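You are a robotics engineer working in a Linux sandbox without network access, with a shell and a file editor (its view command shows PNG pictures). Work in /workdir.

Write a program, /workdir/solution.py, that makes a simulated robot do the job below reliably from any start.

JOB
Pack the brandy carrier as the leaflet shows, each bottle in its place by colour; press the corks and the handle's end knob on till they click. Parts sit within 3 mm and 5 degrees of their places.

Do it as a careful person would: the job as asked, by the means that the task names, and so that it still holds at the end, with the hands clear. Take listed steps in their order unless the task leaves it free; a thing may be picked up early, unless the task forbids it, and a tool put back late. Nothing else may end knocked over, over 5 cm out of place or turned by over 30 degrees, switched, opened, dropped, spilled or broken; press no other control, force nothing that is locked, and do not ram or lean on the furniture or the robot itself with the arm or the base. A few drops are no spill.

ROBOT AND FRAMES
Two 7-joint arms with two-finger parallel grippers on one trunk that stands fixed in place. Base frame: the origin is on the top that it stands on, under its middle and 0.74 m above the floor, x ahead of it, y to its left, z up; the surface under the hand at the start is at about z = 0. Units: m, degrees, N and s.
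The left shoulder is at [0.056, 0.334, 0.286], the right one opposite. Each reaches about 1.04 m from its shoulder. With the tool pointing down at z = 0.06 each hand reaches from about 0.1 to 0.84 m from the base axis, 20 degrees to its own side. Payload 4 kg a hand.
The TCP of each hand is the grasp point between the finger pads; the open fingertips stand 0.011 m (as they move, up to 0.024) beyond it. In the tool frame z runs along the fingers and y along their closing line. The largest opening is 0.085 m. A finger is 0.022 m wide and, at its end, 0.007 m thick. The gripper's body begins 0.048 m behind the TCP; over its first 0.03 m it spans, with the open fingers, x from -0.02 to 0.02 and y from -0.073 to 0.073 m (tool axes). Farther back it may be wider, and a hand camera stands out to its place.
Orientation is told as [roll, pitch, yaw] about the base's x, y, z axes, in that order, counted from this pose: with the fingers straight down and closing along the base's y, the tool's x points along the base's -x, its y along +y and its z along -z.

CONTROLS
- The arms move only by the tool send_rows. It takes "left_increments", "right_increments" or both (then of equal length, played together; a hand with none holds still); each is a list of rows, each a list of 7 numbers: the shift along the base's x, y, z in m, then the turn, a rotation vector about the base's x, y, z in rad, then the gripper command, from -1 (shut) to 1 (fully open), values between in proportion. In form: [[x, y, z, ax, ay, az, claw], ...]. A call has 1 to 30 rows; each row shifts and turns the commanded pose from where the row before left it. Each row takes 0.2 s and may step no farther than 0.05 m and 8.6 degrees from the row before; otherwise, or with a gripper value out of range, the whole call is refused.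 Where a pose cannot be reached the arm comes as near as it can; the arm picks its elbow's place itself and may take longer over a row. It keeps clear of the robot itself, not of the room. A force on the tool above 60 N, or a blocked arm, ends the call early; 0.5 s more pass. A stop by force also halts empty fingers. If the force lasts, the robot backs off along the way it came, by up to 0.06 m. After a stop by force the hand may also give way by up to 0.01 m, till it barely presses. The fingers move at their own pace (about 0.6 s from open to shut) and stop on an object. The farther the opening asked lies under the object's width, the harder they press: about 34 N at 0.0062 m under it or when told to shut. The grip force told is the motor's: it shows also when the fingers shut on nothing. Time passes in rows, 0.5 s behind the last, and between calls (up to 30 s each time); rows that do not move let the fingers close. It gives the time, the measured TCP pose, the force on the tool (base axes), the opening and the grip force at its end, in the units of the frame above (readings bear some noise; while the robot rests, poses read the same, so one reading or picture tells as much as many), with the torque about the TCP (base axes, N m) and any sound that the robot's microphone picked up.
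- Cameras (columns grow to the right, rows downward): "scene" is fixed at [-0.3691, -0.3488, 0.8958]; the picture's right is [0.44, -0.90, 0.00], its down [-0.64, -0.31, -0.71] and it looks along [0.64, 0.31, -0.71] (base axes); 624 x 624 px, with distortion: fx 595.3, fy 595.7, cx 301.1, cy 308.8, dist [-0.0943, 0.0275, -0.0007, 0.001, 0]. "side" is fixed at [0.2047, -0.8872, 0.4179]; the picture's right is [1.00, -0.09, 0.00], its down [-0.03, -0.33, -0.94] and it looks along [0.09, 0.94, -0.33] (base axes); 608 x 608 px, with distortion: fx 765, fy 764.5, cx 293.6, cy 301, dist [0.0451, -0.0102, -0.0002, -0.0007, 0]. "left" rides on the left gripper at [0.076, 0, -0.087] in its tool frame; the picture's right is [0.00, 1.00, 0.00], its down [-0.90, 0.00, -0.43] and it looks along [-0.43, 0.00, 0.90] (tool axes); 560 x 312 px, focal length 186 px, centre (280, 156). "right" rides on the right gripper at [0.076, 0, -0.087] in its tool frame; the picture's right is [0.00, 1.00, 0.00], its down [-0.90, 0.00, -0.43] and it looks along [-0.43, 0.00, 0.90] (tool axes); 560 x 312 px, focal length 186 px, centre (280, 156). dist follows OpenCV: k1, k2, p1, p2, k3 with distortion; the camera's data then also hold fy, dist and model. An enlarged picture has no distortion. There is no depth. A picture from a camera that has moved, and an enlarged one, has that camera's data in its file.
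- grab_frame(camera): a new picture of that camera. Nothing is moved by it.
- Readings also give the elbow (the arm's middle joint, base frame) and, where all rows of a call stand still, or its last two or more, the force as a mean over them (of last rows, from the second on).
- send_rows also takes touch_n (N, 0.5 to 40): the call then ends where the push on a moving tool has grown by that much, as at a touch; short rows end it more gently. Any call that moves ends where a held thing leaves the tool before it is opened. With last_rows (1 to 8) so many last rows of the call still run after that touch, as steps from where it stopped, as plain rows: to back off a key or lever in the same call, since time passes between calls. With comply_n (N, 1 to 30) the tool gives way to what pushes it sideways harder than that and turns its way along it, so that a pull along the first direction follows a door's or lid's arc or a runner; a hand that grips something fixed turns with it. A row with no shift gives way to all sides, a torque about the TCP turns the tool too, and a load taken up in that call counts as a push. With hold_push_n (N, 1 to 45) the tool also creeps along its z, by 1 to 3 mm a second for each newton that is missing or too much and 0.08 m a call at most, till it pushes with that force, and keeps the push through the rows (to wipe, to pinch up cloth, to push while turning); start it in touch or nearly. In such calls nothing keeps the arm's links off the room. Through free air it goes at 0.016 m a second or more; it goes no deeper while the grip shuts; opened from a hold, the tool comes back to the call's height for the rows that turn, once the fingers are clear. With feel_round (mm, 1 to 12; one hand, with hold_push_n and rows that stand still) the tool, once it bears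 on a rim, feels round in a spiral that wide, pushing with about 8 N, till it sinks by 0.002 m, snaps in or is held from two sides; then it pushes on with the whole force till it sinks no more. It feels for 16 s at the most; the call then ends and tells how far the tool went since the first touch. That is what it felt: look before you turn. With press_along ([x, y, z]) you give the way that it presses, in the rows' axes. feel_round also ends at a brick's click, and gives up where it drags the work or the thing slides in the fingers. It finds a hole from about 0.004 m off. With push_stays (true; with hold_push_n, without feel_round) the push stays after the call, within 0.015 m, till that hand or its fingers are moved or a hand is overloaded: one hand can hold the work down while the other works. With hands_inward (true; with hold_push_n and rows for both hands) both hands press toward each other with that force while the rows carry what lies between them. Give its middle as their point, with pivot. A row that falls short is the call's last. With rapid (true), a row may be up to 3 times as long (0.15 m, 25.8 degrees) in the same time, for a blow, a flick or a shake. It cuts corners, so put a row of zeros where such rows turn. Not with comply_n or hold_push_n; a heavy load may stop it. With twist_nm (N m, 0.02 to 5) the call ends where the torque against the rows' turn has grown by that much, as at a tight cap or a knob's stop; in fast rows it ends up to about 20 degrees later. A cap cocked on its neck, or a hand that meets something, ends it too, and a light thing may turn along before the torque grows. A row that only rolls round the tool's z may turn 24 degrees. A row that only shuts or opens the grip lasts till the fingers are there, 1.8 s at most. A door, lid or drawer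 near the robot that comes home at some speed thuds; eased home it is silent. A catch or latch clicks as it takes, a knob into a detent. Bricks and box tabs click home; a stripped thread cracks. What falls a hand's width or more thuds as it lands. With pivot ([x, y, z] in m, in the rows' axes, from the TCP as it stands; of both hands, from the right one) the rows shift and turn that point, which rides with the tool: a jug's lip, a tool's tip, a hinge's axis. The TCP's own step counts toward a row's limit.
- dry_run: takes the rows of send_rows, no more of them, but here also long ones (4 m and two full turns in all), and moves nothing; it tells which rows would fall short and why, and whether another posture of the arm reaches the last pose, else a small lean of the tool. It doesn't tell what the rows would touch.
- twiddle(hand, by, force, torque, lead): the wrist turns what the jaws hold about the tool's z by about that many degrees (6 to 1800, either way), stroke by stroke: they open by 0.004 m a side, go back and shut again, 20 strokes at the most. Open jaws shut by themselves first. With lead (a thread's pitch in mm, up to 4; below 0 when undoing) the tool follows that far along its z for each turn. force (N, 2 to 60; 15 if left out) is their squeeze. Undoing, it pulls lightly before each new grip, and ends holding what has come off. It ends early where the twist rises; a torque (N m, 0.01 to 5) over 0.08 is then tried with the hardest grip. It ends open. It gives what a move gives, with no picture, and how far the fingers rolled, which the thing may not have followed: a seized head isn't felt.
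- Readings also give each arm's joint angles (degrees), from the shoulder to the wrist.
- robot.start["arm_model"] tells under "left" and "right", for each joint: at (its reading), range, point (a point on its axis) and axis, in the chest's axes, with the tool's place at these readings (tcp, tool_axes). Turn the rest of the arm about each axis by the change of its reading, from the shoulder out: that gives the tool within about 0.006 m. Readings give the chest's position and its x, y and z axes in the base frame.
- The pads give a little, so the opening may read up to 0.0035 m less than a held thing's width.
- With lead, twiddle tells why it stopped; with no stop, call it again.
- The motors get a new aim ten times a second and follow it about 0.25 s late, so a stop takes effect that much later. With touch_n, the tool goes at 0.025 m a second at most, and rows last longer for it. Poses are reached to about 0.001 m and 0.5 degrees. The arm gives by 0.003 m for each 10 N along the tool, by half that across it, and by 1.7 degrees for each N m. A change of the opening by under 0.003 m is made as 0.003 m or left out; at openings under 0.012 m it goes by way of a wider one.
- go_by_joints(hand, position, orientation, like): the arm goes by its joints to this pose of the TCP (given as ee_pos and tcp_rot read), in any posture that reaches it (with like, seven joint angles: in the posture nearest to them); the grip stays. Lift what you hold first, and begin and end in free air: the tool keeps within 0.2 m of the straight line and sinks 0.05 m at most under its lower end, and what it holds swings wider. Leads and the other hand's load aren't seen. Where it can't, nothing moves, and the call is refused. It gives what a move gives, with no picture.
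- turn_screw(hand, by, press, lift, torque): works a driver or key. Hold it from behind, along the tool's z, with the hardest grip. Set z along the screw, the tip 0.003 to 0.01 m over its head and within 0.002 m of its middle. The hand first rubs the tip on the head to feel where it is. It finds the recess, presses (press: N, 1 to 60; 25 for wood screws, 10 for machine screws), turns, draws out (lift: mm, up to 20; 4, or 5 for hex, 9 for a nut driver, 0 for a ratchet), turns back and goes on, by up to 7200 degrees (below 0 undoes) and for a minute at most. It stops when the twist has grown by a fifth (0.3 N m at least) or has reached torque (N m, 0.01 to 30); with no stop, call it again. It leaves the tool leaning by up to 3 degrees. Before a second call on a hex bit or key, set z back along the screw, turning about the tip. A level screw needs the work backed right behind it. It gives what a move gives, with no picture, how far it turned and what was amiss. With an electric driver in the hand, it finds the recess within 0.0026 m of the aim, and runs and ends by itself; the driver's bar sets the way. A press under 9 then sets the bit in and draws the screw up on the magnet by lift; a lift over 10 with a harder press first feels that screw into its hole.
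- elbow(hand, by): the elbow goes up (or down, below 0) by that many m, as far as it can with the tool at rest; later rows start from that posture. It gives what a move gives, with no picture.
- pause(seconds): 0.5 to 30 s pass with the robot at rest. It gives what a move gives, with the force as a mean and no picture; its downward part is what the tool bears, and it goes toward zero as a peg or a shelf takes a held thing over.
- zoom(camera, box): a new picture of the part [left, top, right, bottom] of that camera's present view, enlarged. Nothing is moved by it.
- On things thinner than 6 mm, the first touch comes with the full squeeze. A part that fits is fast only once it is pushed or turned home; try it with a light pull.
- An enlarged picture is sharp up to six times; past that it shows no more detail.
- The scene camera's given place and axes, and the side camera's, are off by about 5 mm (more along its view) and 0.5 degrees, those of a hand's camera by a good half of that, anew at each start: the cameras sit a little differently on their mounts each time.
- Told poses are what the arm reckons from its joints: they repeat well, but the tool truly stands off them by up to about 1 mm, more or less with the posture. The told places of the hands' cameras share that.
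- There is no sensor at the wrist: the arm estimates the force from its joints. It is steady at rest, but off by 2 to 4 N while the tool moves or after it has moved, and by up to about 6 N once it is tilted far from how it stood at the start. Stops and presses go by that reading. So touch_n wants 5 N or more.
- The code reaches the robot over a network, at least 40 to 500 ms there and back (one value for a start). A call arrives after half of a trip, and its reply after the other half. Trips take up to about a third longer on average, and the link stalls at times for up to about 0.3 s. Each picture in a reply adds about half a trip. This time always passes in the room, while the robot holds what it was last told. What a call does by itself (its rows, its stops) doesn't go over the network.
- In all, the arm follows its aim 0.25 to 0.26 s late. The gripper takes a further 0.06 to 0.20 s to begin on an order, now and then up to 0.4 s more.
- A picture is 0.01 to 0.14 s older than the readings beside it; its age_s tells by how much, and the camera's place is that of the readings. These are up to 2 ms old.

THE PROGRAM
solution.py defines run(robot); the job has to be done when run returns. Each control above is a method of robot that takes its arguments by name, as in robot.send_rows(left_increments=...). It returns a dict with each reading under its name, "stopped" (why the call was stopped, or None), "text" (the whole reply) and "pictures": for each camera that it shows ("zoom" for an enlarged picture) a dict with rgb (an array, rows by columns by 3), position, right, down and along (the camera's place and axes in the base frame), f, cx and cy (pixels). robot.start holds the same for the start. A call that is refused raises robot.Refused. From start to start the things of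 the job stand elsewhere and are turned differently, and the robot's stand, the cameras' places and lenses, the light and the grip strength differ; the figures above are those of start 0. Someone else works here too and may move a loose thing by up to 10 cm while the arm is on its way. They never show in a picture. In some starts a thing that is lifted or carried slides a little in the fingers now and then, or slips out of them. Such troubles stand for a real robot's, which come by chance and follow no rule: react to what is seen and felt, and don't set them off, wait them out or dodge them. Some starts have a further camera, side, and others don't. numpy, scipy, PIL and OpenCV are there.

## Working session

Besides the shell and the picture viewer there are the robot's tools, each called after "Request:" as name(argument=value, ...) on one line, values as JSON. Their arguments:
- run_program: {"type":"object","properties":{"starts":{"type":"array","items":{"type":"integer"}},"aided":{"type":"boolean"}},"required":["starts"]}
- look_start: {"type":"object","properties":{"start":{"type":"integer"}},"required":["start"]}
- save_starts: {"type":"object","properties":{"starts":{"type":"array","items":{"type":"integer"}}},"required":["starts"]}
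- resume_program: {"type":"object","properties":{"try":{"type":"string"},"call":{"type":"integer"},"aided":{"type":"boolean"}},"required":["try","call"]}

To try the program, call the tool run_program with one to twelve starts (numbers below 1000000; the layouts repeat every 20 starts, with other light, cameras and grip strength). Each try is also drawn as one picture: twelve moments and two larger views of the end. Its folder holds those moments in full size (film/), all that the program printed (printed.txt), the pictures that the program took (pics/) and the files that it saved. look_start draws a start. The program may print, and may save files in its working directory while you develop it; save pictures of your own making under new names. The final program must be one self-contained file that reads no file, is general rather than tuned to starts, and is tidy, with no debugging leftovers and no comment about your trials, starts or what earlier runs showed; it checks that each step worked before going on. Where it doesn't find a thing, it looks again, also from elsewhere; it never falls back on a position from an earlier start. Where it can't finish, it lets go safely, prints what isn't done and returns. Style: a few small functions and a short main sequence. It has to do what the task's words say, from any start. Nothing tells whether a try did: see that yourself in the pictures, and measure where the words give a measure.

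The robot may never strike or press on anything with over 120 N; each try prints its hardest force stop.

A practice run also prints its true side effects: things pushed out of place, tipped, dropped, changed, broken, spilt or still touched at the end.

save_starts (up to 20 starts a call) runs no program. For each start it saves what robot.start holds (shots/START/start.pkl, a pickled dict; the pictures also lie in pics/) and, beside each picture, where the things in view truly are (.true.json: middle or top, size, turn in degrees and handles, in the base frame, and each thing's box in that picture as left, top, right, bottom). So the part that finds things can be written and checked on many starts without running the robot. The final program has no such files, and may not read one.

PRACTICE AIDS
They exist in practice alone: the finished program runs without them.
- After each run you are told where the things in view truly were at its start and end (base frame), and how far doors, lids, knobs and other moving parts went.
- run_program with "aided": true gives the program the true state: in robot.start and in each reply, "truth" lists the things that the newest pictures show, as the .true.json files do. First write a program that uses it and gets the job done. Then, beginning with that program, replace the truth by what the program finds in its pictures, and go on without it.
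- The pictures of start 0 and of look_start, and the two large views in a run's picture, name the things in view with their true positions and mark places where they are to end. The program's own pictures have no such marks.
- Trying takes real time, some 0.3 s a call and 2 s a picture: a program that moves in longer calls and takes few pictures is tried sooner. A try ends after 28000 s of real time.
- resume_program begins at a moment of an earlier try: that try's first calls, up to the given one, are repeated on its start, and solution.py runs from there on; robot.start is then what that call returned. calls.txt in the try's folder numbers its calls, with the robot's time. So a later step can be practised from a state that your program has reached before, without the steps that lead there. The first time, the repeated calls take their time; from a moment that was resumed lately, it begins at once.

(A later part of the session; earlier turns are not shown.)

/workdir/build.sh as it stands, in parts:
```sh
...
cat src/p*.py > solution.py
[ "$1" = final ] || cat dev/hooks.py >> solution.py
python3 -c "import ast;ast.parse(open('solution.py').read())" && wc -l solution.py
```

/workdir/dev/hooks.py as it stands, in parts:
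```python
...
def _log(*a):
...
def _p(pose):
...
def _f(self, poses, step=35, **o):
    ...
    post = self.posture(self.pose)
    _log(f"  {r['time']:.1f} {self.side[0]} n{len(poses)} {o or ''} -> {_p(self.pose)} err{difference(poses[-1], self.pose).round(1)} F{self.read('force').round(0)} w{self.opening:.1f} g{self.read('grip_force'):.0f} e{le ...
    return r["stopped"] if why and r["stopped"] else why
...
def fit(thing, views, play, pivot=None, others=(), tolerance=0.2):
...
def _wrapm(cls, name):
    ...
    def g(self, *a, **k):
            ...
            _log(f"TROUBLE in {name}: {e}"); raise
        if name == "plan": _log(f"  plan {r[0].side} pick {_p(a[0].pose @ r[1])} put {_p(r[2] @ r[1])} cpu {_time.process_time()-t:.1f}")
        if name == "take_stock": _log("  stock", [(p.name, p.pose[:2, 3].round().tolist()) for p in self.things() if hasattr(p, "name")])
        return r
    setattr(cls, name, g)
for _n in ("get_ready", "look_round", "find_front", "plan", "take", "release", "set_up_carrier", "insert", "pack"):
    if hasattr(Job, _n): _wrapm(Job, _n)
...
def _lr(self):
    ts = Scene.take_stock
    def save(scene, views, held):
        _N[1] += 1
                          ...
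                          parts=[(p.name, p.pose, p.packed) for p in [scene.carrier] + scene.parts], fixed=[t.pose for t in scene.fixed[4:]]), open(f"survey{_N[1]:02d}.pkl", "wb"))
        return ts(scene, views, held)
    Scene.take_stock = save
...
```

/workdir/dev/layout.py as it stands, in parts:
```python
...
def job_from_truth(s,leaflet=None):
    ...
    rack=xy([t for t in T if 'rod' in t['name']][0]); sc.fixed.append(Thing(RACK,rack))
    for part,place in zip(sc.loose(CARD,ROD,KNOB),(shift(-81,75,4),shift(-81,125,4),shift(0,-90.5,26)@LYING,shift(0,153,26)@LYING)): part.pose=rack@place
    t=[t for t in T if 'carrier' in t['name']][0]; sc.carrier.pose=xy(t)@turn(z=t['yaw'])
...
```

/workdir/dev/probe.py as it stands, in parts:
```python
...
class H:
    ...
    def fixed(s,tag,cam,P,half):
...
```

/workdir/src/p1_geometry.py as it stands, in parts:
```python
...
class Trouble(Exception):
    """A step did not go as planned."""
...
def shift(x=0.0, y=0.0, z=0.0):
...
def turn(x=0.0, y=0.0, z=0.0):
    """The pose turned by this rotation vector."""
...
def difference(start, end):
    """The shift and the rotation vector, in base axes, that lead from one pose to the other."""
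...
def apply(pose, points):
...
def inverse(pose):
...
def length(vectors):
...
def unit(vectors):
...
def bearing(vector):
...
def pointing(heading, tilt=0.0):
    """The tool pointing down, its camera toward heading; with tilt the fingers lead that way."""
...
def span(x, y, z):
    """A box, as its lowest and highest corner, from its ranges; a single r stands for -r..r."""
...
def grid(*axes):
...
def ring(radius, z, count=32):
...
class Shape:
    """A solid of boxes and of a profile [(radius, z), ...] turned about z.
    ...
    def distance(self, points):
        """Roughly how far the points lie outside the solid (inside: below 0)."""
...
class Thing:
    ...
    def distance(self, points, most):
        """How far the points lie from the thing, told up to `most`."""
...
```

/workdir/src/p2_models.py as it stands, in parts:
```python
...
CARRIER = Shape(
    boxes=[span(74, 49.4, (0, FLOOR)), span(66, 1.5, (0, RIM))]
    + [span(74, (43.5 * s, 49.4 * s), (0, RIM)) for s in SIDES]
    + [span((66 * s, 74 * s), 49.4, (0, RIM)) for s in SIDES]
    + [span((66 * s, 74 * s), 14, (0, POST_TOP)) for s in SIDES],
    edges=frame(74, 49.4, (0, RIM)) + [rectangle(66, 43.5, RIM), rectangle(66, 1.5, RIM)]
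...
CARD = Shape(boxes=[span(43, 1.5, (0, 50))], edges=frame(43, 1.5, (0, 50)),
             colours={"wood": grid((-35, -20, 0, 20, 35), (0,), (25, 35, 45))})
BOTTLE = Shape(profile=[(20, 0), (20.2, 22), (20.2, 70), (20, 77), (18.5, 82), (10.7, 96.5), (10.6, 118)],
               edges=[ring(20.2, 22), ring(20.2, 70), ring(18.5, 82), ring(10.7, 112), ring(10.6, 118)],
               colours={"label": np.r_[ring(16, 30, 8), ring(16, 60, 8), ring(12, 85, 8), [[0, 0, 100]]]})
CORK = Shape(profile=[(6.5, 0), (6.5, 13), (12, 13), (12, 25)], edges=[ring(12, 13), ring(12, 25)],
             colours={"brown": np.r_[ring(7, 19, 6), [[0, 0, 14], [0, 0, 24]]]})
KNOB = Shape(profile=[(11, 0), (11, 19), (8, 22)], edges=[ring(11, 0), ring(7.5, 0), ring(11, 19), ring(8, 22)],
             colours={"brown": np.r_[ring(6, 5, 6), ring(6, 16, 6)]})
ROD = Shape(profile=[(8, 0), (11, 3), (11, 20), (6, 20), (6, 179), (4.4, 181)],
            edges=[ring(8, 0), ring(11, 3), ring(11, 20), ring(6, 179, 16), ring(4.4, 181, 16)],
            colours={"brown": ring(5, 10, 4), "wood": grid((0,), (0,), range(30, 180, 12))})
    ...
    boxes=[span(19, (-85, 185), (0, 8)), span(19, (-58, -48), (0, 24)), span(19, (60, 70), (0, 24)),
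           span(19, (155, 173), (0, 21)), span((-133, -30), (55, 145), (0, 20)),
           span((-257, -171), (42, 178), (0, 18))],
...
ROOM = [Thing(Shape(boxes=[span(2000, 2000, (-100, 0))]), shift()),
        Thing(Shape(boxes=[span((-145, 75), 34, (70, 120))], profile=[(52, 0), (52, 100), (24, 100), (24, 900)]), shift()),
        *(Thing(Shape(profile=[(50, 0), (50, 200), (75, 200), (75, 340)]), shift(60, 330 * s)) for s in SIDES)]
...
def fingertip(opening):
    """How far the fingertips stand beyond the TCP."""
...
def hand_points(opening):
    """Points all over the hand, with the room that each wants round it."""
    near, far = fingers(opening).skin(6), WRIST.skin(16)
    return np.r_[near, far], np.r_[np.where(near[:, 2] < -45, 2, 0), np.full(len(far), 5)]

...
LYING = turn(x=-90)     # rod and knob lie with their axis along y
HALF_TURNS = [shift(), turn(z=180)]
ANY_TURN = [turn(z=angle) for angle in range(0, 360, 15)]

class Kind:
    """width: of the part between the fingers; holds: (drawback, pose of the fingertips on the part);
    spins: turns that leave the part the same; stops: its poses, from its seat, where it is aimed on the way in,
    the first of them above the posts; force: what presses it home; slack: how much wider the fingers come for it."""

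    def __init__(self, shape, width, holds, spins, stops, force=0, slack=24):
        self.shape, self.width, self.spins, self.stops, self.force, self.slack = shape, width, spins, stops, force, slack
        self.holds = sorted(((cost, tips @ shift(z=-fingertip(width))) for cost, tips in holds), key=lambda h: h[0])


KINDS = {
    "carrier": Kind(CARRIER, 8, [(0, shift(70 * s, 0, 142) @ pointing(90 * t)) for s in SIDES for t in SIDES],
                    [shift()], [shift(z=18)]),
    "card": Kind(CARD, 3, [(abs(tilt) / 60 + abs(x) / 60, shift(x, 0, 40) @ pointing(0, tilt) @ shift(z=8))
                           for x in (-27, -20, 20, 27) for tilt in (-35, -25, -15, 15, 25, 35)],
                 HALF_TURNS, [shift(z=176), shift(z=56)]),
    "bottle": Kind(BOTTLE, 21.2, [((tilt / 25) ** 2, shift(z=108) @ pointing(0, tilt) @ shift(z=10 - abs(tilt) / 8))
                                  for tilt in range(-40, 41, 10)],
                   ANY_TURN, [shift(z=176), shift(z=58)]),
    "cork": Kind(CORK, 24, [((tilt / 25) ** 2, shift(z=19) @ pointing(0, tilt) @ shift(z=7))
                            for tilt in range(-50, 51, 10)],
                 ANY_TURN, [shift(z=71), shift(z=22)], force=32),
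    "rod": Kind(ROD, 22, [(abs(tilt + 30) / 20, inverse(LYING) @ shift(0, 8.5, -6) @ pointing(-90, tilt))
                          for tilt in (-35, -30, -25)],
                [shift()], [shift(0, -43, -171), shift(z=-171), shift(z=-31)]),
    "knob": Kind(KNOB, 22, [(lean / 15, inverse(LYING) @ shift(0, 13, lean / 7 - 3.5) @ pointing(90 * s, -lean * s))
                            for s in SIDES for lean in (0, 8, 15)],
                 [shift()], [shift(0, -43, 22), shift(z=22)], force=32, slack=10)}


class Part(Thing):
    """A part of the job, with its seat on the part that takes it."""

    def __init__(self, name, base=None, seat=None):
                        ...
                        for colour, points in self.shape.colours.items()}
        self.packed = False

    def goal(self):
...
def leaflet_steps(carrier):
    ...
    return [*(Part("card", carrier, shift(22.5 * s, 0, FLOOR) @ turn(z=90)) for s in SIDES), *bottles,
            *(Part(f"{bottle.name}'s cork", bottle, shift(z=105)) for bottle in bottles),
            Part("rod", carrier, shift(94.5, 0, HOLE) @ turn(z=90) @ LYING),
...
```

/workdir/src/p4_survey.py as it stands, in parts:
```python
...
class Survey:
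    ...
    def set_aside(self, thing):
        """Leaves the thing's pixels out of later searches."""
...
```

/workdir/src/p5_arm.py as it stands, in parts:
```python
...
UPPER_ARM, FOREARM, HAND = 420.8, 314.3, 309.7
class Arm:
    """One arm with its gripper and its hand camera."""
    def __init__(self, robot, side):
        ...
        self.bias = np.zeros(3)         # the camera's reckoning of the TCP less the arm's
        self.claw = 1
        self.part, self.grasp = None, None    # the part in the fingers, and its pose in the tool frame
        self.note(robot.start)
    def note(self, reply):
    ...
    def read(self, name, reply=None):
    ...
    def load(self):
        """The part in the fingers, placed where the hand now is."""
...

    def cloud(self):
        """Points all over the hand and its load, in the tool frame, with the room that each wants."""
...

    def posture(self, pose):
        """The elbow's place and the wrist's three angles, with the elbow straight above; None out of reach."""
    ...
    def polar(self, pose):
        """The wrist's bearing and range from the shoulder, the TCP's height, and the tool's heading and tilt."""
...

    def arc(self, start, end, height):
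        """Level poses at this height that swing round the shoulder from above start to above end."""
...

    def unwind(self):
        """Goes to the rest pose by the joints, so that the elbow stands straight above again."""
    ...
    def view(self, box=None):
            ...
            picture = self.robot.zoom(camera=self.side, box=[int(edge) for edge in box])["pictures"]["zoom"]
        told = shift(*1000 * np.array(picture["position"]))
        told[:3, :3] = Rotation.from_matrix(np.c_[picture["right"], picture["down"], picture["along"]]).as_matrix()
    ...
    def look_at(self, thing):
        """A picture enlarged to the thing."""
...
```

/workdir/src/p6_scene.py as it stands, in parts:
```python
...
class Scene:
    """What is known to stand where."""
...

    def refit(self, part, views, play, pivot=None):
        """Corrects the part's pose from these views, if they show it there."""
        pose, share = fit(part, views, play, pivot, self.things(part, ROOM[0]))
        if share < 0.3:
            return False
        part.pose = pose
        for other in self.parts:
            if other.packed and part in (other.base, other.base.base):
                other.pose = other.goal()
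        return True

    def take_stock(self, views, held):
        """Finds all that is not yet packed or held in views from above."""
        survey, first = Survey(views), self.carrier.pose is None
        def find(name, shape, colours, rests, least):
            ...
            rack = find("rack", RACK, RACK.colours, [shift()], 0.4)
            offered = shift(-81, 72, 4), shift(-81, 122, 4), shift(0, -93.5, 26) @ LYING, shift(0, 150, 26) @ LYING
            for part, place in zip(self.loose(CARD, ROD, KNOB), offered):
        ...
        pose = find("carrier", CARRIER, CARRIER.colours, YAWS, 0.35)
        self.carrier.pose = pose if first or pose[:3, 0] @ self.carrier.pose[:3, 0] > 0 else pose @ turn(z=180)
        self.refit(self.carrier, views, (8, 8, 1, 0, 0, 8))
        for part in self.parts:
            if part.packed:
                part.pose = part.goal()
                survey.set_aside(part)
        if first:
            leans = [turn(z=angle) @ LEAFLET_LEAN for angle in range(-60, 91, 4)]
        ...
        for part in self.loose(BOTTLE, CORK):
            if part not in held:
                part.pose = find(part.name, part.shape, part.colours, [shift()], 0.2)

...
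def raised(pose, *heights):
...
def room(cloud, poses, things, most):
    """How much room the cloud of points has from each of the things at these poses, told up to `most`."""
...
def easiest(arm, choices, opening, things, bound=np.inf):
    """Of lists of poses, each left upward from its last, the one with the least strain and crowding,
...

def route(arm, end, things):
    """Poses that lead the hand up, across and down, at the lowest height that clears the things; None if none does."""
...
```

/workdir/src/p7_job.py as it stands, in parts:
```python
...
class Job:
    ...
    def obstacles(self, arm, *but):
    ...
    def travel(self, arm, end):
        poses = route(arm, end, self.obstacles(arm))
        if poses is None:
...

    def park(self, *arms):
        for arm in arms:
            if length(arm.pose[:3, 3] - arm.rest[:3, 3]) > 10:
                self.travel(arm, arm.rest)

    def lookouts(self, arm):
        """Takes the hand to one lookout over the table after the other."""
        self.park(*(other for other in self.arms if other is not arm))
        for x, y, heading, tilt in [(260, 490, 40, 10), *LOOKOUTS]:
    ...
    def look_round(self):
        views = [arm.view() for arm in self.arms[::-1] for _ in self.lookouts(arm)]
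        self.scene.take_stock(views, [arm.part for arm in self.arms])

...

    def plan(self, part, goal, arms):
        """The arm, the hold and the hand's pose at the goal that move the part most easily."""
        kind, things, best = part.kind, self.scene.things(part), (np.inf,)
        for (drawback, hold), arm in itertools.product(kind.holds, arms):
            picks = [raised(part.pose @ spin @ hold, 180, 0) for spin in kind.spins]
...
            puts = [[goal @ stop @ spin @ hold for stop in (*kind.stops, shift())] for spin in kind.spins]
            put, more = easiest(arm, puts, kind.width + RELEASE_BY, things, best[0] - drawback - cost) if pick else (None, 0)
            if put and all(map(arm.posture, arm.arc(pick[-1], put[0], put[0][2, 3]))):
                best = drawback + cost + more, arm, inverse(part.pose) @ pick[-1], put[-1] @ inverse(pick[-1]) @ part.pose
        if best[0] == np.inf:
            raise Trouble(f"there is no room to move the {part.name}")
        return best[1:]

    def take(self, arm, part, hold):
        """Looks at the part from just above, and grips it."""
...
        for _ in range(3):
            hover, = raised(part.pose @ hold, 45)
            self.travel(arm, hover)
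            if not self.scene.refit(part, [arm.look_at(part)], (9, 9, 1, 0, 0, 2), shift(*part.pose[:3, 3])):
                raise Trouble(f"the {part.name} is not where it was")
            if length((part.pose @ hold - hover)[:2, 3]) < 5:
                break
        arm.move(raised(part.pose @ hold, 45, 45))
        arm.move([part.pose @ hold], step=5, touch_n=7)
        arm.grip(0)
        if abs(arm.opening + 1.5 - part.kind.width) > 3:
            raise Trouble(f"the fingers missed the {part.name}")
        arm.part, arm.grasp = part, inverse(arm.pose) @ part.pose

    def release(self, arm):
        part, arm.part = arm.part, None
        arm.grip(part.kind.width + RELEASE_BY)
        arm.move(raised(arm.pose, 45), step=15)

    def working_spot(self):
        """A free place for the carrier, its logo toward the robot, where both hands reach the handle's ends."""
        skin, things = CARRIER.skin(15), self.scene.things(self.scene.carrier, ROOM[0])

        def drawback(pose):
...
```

```bash
cd /workdir && python3 - <<'EOF'
p='src/p2_models.py'; s=open(p).read()
s=s.replace('''CORK = Shape(profile=[(6.5, 0), (6.5, 13), (12, 13), (12, 25)], edges=[ring(12, 13), ring(12, 25)],''',
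'''CORK = Shape(profile=[(4.5, 0), (6.8, 4), (7, 14.5), (11.85, 14.5), (11.85, 25)],
             edges=[ring(4.5, 0, 16), ring(11.85, 14.5), ring(11.85, 25)],''')
s=s.replace('''KNOB = Shape(profile=[(11, 0), (11, 19), (8, 22)], edges=[ring(11, 0), ring(7.5, 0), ring(11, 19), ring(8, 22)],''',
'''KNOB = Shape(profile=[(10.85, 0), (10.85, 19), (8, 22)], edges=[ring(10.85, 0), ring(6.9, 0), ring(10.85, 19), ring(8, 22)],''')
s=s.replace("span(19, (155, 173), (0, 21))","span(19, (155, 173), (0, 17))")
s=s.replace('''    return np.r_[near, far], np.r_[np.where(near[:, 2] < -45, 2, 0), np.full(len(far), 5)]''','''    points = np.r_[near, far]
    return points, np.interp(-points[:, 2], (40, 50, 110, 200), (0, 2, 2, 8))''')
i=s.index('class Kind:'); j=s.index('class Part(Thing):')
s=s[:i]+'''class Kind:
    """width: of the part between the fingers; holds: (drawback, pose of the fingertips on the part);
    spins: turns that leave the part the same; stops: its poses, from its seat, where it is aimed on the way in,
    the first of them above the posts; force: what pushes it home; slack: how much wider the fingers come for it."""

    def __init__(self, shape, width, holds, spins, stops, force=8, slack=24):
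        self.shape, self.width, self.spins, self.stops, self.force, self.slack = shape, width, spins, stops, force, slack
        self.holds = sorted(((cost, tips @ shift(z=-fingertip(width))) for cost, tips in holds), key=lambda h: h[0])


CLICK_FORCE = 36
KINDS = {
    "carrier": Kind(CARRIER, 8, [(0, shift(70 * s, 0, 142) @ pointing(90 * t)) for s in SIDES for t in SIDES],
                    [shift()], [shift(z=30)]),
    "card": Kind(CARD, 3, [(abs(x + 76 - 2.1 * tilt - 43) / 40, shift(x, 0, 40) @ pointing(0, tilt) @ shift(z=8))
                           for x, tilt in ((-25, 4), (-24, 8), (-22, 15), (-20, 25), (22, -15), (27, -25))],
                 HALF_TURNS, [shift(z=176), shift(z=56)]),
    "bottle": Kind(BOTTLE, 21.2, [(((tilt - 5) / 25) ** 2, shift(z=108) @ pointing(0, tilt) @ shift(z=10 - abs(tilt) / 8))
                                  for tilt in range(-40, 41, 10)],
                   ANY_TURN, [shift(z=176), shift(z=58)]),
    "cork": Kind(CORK, 24, [(((tilt - 8) / 25) ** 2, shift(z=20) @ pointing(0, tilt) @ shift(z=7))
                            for tilt in range(-40, 41, 10)],
                 ANY_TURN, [shift(z=71), shift(z=20)], CLICK_FORCE),
    "rod": Kind(ROD, 22, [(abs(tilt + 30) / 20, inverse(LYING) @ shift(0, 8.5, -6) @ pointing(-90, tilt))
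                          for tilt in (-30, -25, -20)],
                [shift()], [shift(0, -43, -171), shift(z=-171), shift(z=-31)], force=0),
    "knob": Kind(KNOB, 22, [(lean / 15, inverse(LYING) @ shift(0, 13.5, lean / 8 - 4.5) @ pointing(90 * s, -lean * s))
                            for s in SIDES for lean in (0, 8, 15)],
                 [shift()], [shift(0, -43, 22), shift(z=22)], CLICK_FORCE, slack=12)}


'''+s[j:]
s=s.replace('bottle, shift(z=105))','bottle, shift(z=105.5))').replace('''        self.packed = False
''','''        self.packed, self.home = False, None    # home: where it was last taken from
''')
open(p,'w').write(s)

p='src/p5_arm.py'; s=open(p).read()
i=s.index('    def cloud(self)'); j=s.index('    def posture(self')
s=s[:i]+s[j:]
s=s.replace('''        self.claw = 1
''','''        self.lift = 0                   # what its reckoning of heights lacks
        self.claw = 1
''')
i=s.index('    def arc(self'); j=s.index('    def unwind(self')
s=s[:i]+'''    def arc(self, start, end, height, detour=None):
        """Level poses at this height that swing round the shoulder from above start to above end;
        with a detour, at that range."""
        corners = np.linspace(self.polar(start), self.polar(end), 4)
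        if detour:
            corners[1:3, 0], corners[1:3, 1] = corners[::3, 0], detour
        steps = [np.linspace(a, b, int(np.max(np.abs(b - a) / [3, 25, np.inf, 7, 6])) + 2)[1:]
                 for a, b in zip(corners, corners[1:])]
        poses = [shift(*self.shoulder) @ turn(z=angle) @ shift(reach) @ pointing(heading, tilt) @ shift(z=HAND)
                 for angle, reach, _, heading, tilt in np.concatenate([corners[:1], *steps])]
        return [shift(z=height - pose[2, 3]) @ pose for pose in poses]

    def follow(self, poses, step=35, against=None, **options):
        """Moves through the poses in straight rows of `step` at most, and the arm `against` the opposite way.
        Tells why it stopped early, if it did."""
        changes, self.heard = [], ""
        for start, end in zip([self.pose, *poses], poses):
            change = difference(start, end)
            count = int(max(length(change[:3]) / step, length(change[3:]) / 8)) + 1
            changes += [np.r_[change[:3] / 1000, np.radians(change[3:])] / count] * count
        movers = [(self, 1)] + [(against, -1)] * bool(against)
        for first in range(0, len(changes), 30):
            reply = self.robot.send_rows(**options, **{
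                f"{arm.side}_increments": [[*sign * change, arm.claw] for change in changes[first:first + 30]]
                for arm, sign in movers})
            for arm, _ in movers:
                arm.note(reply)
            self.heard += reply["text"].partition("heard:")[2]
            if reply["stopped"] or "out of reach" in reply["text"]:
                return reply["stopped"] or "out of reach"
        return None

    def move(self, poses, **options):
        reason = self.follow(poses, **options)
        if reason:
            raise Trouble(f"the {self.side} hand stopped on its way: {reason}")

    def grip(self, opening):
        self.claw = min(opening / 42.5 - 1, 1)
        self.follow([self.pose])

    def grips(self, part):
        return abs(self.opening + 1 - part.kind.width) < 2.5

    def raise_elbow(self):
        """Brings the elbow back up if it has wandered to the side."""
        posture = self.posture(self.pose)
        if posture is None or length(posture[0] - 1000 * self.read("elbow")) > 90:
            self.note(self.robot.elbow(hand=self.side, by=0.2))

'''+s[j:]
s=s.replace("told = shift(*1000 * np.array(picture[\"position\"]))","told = shift(*1000 * np.array(picture[\"position\"]) + [0, 0, self.lift])")
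s=s.replace("        self.claw = 1\n","        self.claw, self.heard = 1, \"\"\n")
open(p,'w').write(s)

p='src/p6_scene.py'; s=open(p).read()
i=s.index('def route')
s=s[:i]+'''def route(arm, start, end, things, part=None, grasp=None):
    """Poses that lead the hand and its load up, across and down, at the lowest height that clears the things."""
    points, margins = hand_points(round(arm.opening if part is None else part.kind.width))
    if part is not None:
        points = np.r_[points, apply(grasp, part.shape.skin(10))]
    cloud = points, np.r_[margins, np.zeros(len(points) - len(margins))]
    least = max(min(start[2, 3], end[2, 3]), 210 if part is None else min(end[2, 3], 310))
    for height, detour in itertools.product(np.arange(least, 460, 20), (None, 300, 420, 540)):
        poses = arm.arc(start, end, height, detour)
        if all(map(arm.posture, poses)) and room(cloud, poses, things, 15).min() >= 14:
            return [poses[0], *poses, poses[-1], end]
    return None
'''
s=s.replace('''    def refit(self, part, views, play, pivot=None):
        """Corrects the part's pose from these views, if they show it there."""
        pose, share = fit(part, views, play, pivot, self.things(part, ROOM[0]))
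        if share < 0.3:
            return False
        part.pose = pose
        for other in self.parts:
            if other.packed and part in (other.base, other.base.base):
                other.pose = other.goal()
        return True
''','''    def place(self, part, pose):
        """Notes the part's pose, and with it that of all that is packed on it."""
        part.pose = pose
        for other in self.parts:
            if other.packed and other.base is part:
                self.place(other, other.goal())

    def refit(self, part, views, play, pivot=None, least=0.4):
        """Corrects the part's pose from these views, if they show it there."""
        pose, share = fit(part, views, play, pivot, self.things(part, ROOM[0]))
        if share >= least:
            self.place(part, pose)
        return share >= least
''')
s=s.replace("def take_stock(self, views, held):","def take_stock(self, views):").replace("not yet packed or held in","not yet packed in")
s=s.replace('''            if part not in held:
                part.pose = find(''','''            part.pose = find(''')
s=s.replace("shift(0, 150, 26) @ LYING","shift(0, 152, 23.5) @ LYING")
s=s.replace('''        self.carrier.pose = pose if first or pose[:3, 0] @ self.carrier.pose[:3, 0] > 0 else pose @ turn(z=180)
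        self.refit(self.carrier, views, (8, 8, 1, 0, 0, 8))
        for part in self.parts:
            if part.packed:
                part.pose = part.goal()
                survey.set_aside(part)
''','''        self.place(self.carrier, pose if first or pose[:3, 0] @ self.carrier.pose[:3, 0] > 0 else pose @ turn(z=180))
        self.refit(self.carrier, views, (8, 8, 0, 0, 0, 8), least=0.2)
        for part in self.parts:
            if part.packed:
                survey.set_aside(part)
''')
open(p,'w').write(s)

p='src/p7_job.py'; s=open(p).read()
s=s.replace("route(arm, end, self.obstacles(arm))","route(arm, arm.pose, end, self.obstacles(arm), arm.part, arm.grasp)")
s=s.replace("self.scene.take_stock(views, [arm.part for arm in self.arms])","self.scene.take_stock(views)")
s=s.replace('''    def park(self, *arms):
        for arm in arms:
            if length(arm.pose[:3, 3] - arm.rest[:3, 3]) > 10:
                self.travel(arm, arm.rest)
''','''    def park(self, but=None):
        for arm in self.arms:
            if arm is not but and length(arm.pose[:3, 3] - arm.rest[:3, 3]) > 10:
                self.travel(arm, arm.rest)
                arm.raise_elbow()
''').replace("self.park(*(other for other in self.arms if other is not arm))","self.park(but=arm)")
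i=s.index('    def plan(self')
s=s[:i]+'''    def plan(self, part, goal, arms):
        """The arm, the hold and the part's spin at the goal that move it there most easily."""
        kind, things, best = part.kind, self.scene.things(part), (np.inf,)
        for (drawback, hold), arm in itertools.product(kind.holds, arms):
            picks = [raised(part.pose @ spin @ hold, 180, 45, 0) for spin in kind.spins]
            pick, cost = easiest(arm, picks, kind.width + kind.slack, things, best[0] - drawback)
            if pick is None:
                continue
            puts = [[goal @ stop @ spin @ hold for stop in (*kind.stops, shift())] for spin in kind.spins]
            put, more = easiest(arm, puts, kind.width + RELEASE_BY, things, best[0] - drawback - cost)
            if (put and route(arm, arm.pose, pick[1], self.scene.things())
                    and route(arm, pick[2], put[0], things, part, inverse(hold))):
                hold = inverse(part.pose) @ pick[2]
                best = drawback + cost + more, arm, hold, inverse(goal) @ put[-1] @ inverse(hold)
        if best[0] == np.inf:
            raise Trouble(f"there is no room to move the {part.name}")
        return best[1:]

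    def take(self, arm, part, hold):
        """Looks at the part from just above, and grips it."""
        arm.grip(part.kind.width + part.kind.slack)
        arm.raise_elbow()
        for _ in range(3):
            hover, = raised(part.pose @ hold, 45)
            self.travel(arm, hover)
            if not self.scene.refit(part, [arm.look_at(part)], (9, 9, 1, 0, 0, 2), shift(*part.pose[:3, 3]), 0.55):
                raise Trouble(f"the {part.name} is not where it was")
            if length((part.pose @ hold - hover)[:2, 3]) < 6:
                break
        arm.move(raised(part.pose @ hold, 45, 45, 0), step=5, touch_n=7)
        arm.grip(0)
        if not arm.grips(part):
            raise Trouble(f"the fingers missed the {part.name}")
        arm.part, arm.grasp, part.home = part, inverse(arm.pose) @ part.pose, part.pose

    def release(self, arm):
        arm.part = None
        arm.grip(arm.opening + RELEASE_BY)
        arm.follow(raised(arm.pose, 45), step=15)

    def set_down(self, arm, goal):
        end = goal @ inverse(arm.grasp)
        self.travel(arm, *raised(end, 30))
        arm.follow(raised(end, -8), step=2, touch_n=6)
        arm.part.pose = goal
        self.release(arm)

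    def working_spot(self):
        """A free place for the carrier, its logo toward the robot, where both hands reach the handle's ends."""
        carrier = self.scene.carrier
        skin, things = CARRIER.skin(15), self.scene.things(carrier, ROOM[0])

        def drawback(pose):
            gaps = np.array([thing.distance(apply(pose, skin), 110).min() for thing in things])
            strain = max(min(max(arm.strain(pose @ part.seat @ stop @ hold) for stop in (*part.kind.stops, shift()))
                             for _, hold in part.kind.holds)
                         for arm, part in zip(self.arms, self.scene.parts[::-1])) if gaps.min() > 12 else np.inf
            return (strain + np.sum((1 - gaps / 110) ** 3) + length((pose[:2, 3] - (350, 70)) / (150, 300)) ** 2
                    + length((pose - carrier.pose)[:2, 3]) / 300)

        return min((shift(x, y) @ turn(z=-90) for x, y in grid(range(240, 561, 20), range(-160, 321, 20))), key=drawback)

    def set_up_carrier(self):
        """Stands the carrier where both hands reach its posts, with its logo toward the robot."""
        carrier, goal = self.scene.carrier, self.working_spot()
        arm, hold, _ = self.plan(carrier, goal, self.arms)
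        self.park(but=arm)
        self.take(arm, carrier, hold)
        self.set_down(arm, goal)
        if not self.scene.refit(carrier, [arm.look_at(carrier)], (7, 7, 1, 0, 0, 4)):
            raise Trouble("the carrier does not stand where it was put")

    def aim(self, arm, part, place, close):
        """Brings the part to this place on its base, by pictures of both."""
        scene = self.scene
        for _ in range(4):
            views = [arm.look_at(scene.carrier), *([arm.look_at(part)] if close else [])]
            if not scene.refit(scene.carrier, views, (2, 2, 1, 0, 0, 1) if close else (7, 7, 1, 0, 0, 4)):
                raise Trouble("the carrier is not where it was")
            if close and part.base is not scene.carrier:
                scene.refit(part.base, views, (1, 1, 0.3, 0, 0, 0))
            if not scene.refit(part, views, (2, 0.6, 2, 0.6, 3, 0.6) if close else (4, 0.6, 4, 0.6, 6, 0.6), arm.pose):
                raise Trouble(f"the {part.name} has slipped")
            arm.grasp = inverse(arm.pose) @ part.pose
            miss = difference(part.pose, part.base.pose @ place)
            arm.move([part.base.pose @ place @ inverse(arm.grasp)])
            if length(miss[:3]) < (2.5 if close else 6) and length(miss[3:]) < 3:
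                return
        raise Trouble(f"the {part.name} keeps moving")

    def push_home(self, arm, part, way):
        """Pushes the part along its way till it is home, and tells whether it got there."""
        force, holder = part.kind.force, next((other for other in self.arms if other is not arm and other.part), None)
        way_left = (part.goal() - part.pose)[:3, 3] @ way
        arm.follow([shift(*way * (way_left + (8 if force else 0.5))) @ arm.pose], step=2, touch_n=7)
        heard = arm.heard
        if force == CLICK_FORCE and (part.goal() - part.pose)[:3, 3] @ way < 10:
            arm.follow([shift(*way * 18) @ arm.pose], step=1 if holder else 2, against=holder, touch_n=force)
            return "snap" in heard + arm.heard
        return (part.goal() - part.pose)[:3, 3] @ way < 5

    def insert(self, arm, part, spin):
        """Carries the part over the carrier, aims it and puts it home; where it sticks, tries again a little aside."""
        above, *stops = (part.seat @ stop @ spin for stop in part.kind.stops)

        def tool(place):
            return part.base.pose @ place @ inverse(arm.grasp)

        self.travel(arm, tool(above))
        self.aim(arm, part, above, close=False)
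        for stop in stops[:-1]:
            arm.move([tool(stop)], step=5, touch_n=7)
            self.aim(arm, part, stop, close=True)
        for aside in (0, 0), (1, 0), (-1, 0), (0, 1), (0, -1), (2, 0), (-2, 0):
            arm.move([tool(stops[-1])], step=5, touch_n=7)
            self.aim(arm, part, stops[-1] @ shift(*aside), close=True)
            if self.push_home(arm, part, -part.goal()[:3, :3] @ unit(part.kind.stops[-1][:3, 3])):
                return
        arm.move([tool(place) for place in (*stops[::-1], above)], step=10)
        raise Trouble(f"the {part.name} does not go home")

    def pack(self, part):
        (left, right), scene = self.arms, self.scene
        arm, hold, spin = self.plan(part, part.goal(), {ROD: [right], KNOB: [left]}.get(part.shape, self.arms))
        self.park(but=arm)
        self.take(arm, part, hold)
        if part.shape is KNOB:
            self.park()
            rod = scene.parts[-2]
            self.take(right, rod, next(hold for _, hold in rod.kind.holds if right.posture(rod.pose @ hold)))
        self.insert(arm, part, spin)
        part.packed = True
        for holder in self.arms:
            if holder.part:
                self.release(holder)
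        arm.lift -= scene.carrier.pose[2, 3]
        scene.place(scene.carrier, *raised(scene.carrier.pose, -scene.carrier.pose[2, 3]))
        scene.refit(part, [arm.look_at(part)], (2, 2, 2, 2, 2, 2))

    def let_go(self):
        """Puts back what the hands still hold, and leaves them empty."""
        for arm in self.arms[::-1]:
            arm.follow([arm.pose])
            if arm.part and not arm.part.packed and arm.grips(arm.part):
                self.set_down(arm, arm.part.home)
            elif arm.pose[2, 3] < 300 or arm.part:
                if arm.part:
                    arm.part.pose = arm.part.home
                self.release(arm)

    def persist(self, step, *arguments):
        for _ in range(2):
            try:
                return step(*arguments)
            except Trouble as trouble:
                print(trouble)
                self.let_go()
                self.look_round()
        return step(*arguments)


def run(robot):
    job = Job(robot)
    try:
        job.get_ready()
        job.look_round()
        job.persist(job.find_front)
        job.persist(job.set_up_carrier)
        for part in job.scene.parts:
            try:
                if part.base is job.scene.carrier or part.base.packed:
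                    job.persist(job.pack, part)
            except Trouble as trouble:
                print("Skipped", part.name, trouble)
                job.let_go()
                part.pose = None
                job.scene.loose = lambda *shapes, f=job.scene.loose, p=part: [q for q in f(*shapes) if q is not p]
        job.park()
    except Trouble as trouble:
        print("Not done:", trouble)
'''
open(p,'w').write(s)

p='dev/hooks.py'; s=open(p).read()
s=s.replace("def save(scene, views, held):","def save(scene, views):").replace("return ts(scene, views, held)","return ts(scene, views)")
s=s.replace("put {_p(r[2] @ r[1])}","put {_p(a[1] @ r[2] @ r[1])}").replace('"insert", "pack")','"insert", "pack", "push_home", "let_go", "set_down")')
s=s.replace("{o or ''}","{ {k: v for k, v in o.items() if k != 'against'} or ''}")
s+='''
_re = Arm.raise_elbow
def _r(self):
    t = self.reply["time"]; _re(self)
    if self.reply["time"] != t:
        post = self.posture(self.pose); _log(f"  {self.reply['time']:.1f} elbow {self.side} -> e{length(post[0]-1000*self.read('elbow')) if post else -1:.0f} {_p(self.pose)}", self.reply["text"].splitlines()[0][:100], self.reply["stopped"])
Arm.raise_elbow = _r
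'''
open(p,'w').write(s)
EOF
cat > dev/plan_test.py <<'EOF'
import sys; sys.path.insert(0,'/workdir/dev')
from layout import *
def P(pose): return f"{pose[:3,3].round()} h{bearing(pose[:2,1])+90:.0f} t{bearing([-pose[2,2],pose[2,0]]):.0f}"
try: LEAF=pickle.load(open('/workdir/tmp/leaf.pkl','rb'))
except: LEAF={}
for s in map(int,sys.argv[1:]):
    if s not in LEAF and s<10:
        sc=Scene(); sc.take_stock(views(s)); LEAF[s]=sc.fixed[-1].pose; pickle.dump(LEAF,open('/workdir/tmp/leaf.pkl','wb'))
    j=job_from_truth(s,LEAF.get(s)); sc=j.scene
    print('start',s)
    for part in [sc.carrier]+sc.parts:
        t=time.time(); goal=j.working_spot() if part is sc.carrier else part.goal()
        try: arm,hold,spin=j.plan(part,goal,{ROD:[j.arms[1]],KNOB:[j.arms[0]]}.get(part.shape,j.arms))
        except Trouble as e: print('  ',e); part.pose=goal; continue
        print(f"  {part.name[:14]:14} {arm.side[0]} {P(part.pose@hold)} -> {P(goal@spin@hold)} {time.time()-t:.1f}s")
        part.pose=goal; part.packed=part is not sc.carrier
EOF
sed -i 's/shift(0,153,26)@LYING/shift(0,155,23.5)@LYING/' dev/layout.py
python3 dev/plan_test.py 0 1 2 3 4 5 6 7 8 9 > tmp/plan.txt; grep -E "start|room|carrier" tmp/plan.txt;  sed -n 1,18p tmp/plan.txt; grep card tmp/plan.txt | awk '{print $(NF-1)}' | sort | uniq -c
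```

```text
Still running in the background as job /tmp/bash_jobs.1000/2340645ad627 (pid 3314).
```

```bash
cd /workdir; cat /tmp/bash_jobs.1000/2340645ad627/rc 2>/dev/null; cat /tmp/bash_jobs.1000/2340645ad627/stderr 2>/dev/null | tail -20; cat tmp/plan.txt | head -50; ps aux | grep python | head; wc -l src/*.py dev/*.py
```

```text
agent     3347  0.0  0.0   4320  2668 ?        S    21:18   0:00 grep python
  160 src/p1_geometry.py
  143 src/p2_models.py
  117 src/p3_vision.py
   74 src/p4_survey.py
  158 src/p5_arm.py
  122 src/p6_scene.py
  247 src/p7_job.py
   41 dev/cal2.py
   49 dev/cal3.py
   68 dev/cal4.py
    5 dev/dbg.py
   54 dev/dims.py
   16 dev/dims2.py
    6 dev/dims3.py
   17 dev/dims4.py
   11 dev/dims5.py
   20 dev/fits.py
   83 dev/geom.py
   75 dev/hooks.py
   33 dev/layout.py
   16 dev/plan_test.py
   64 dev/probe.py
   15 dev/surv.py
 1594 total
```

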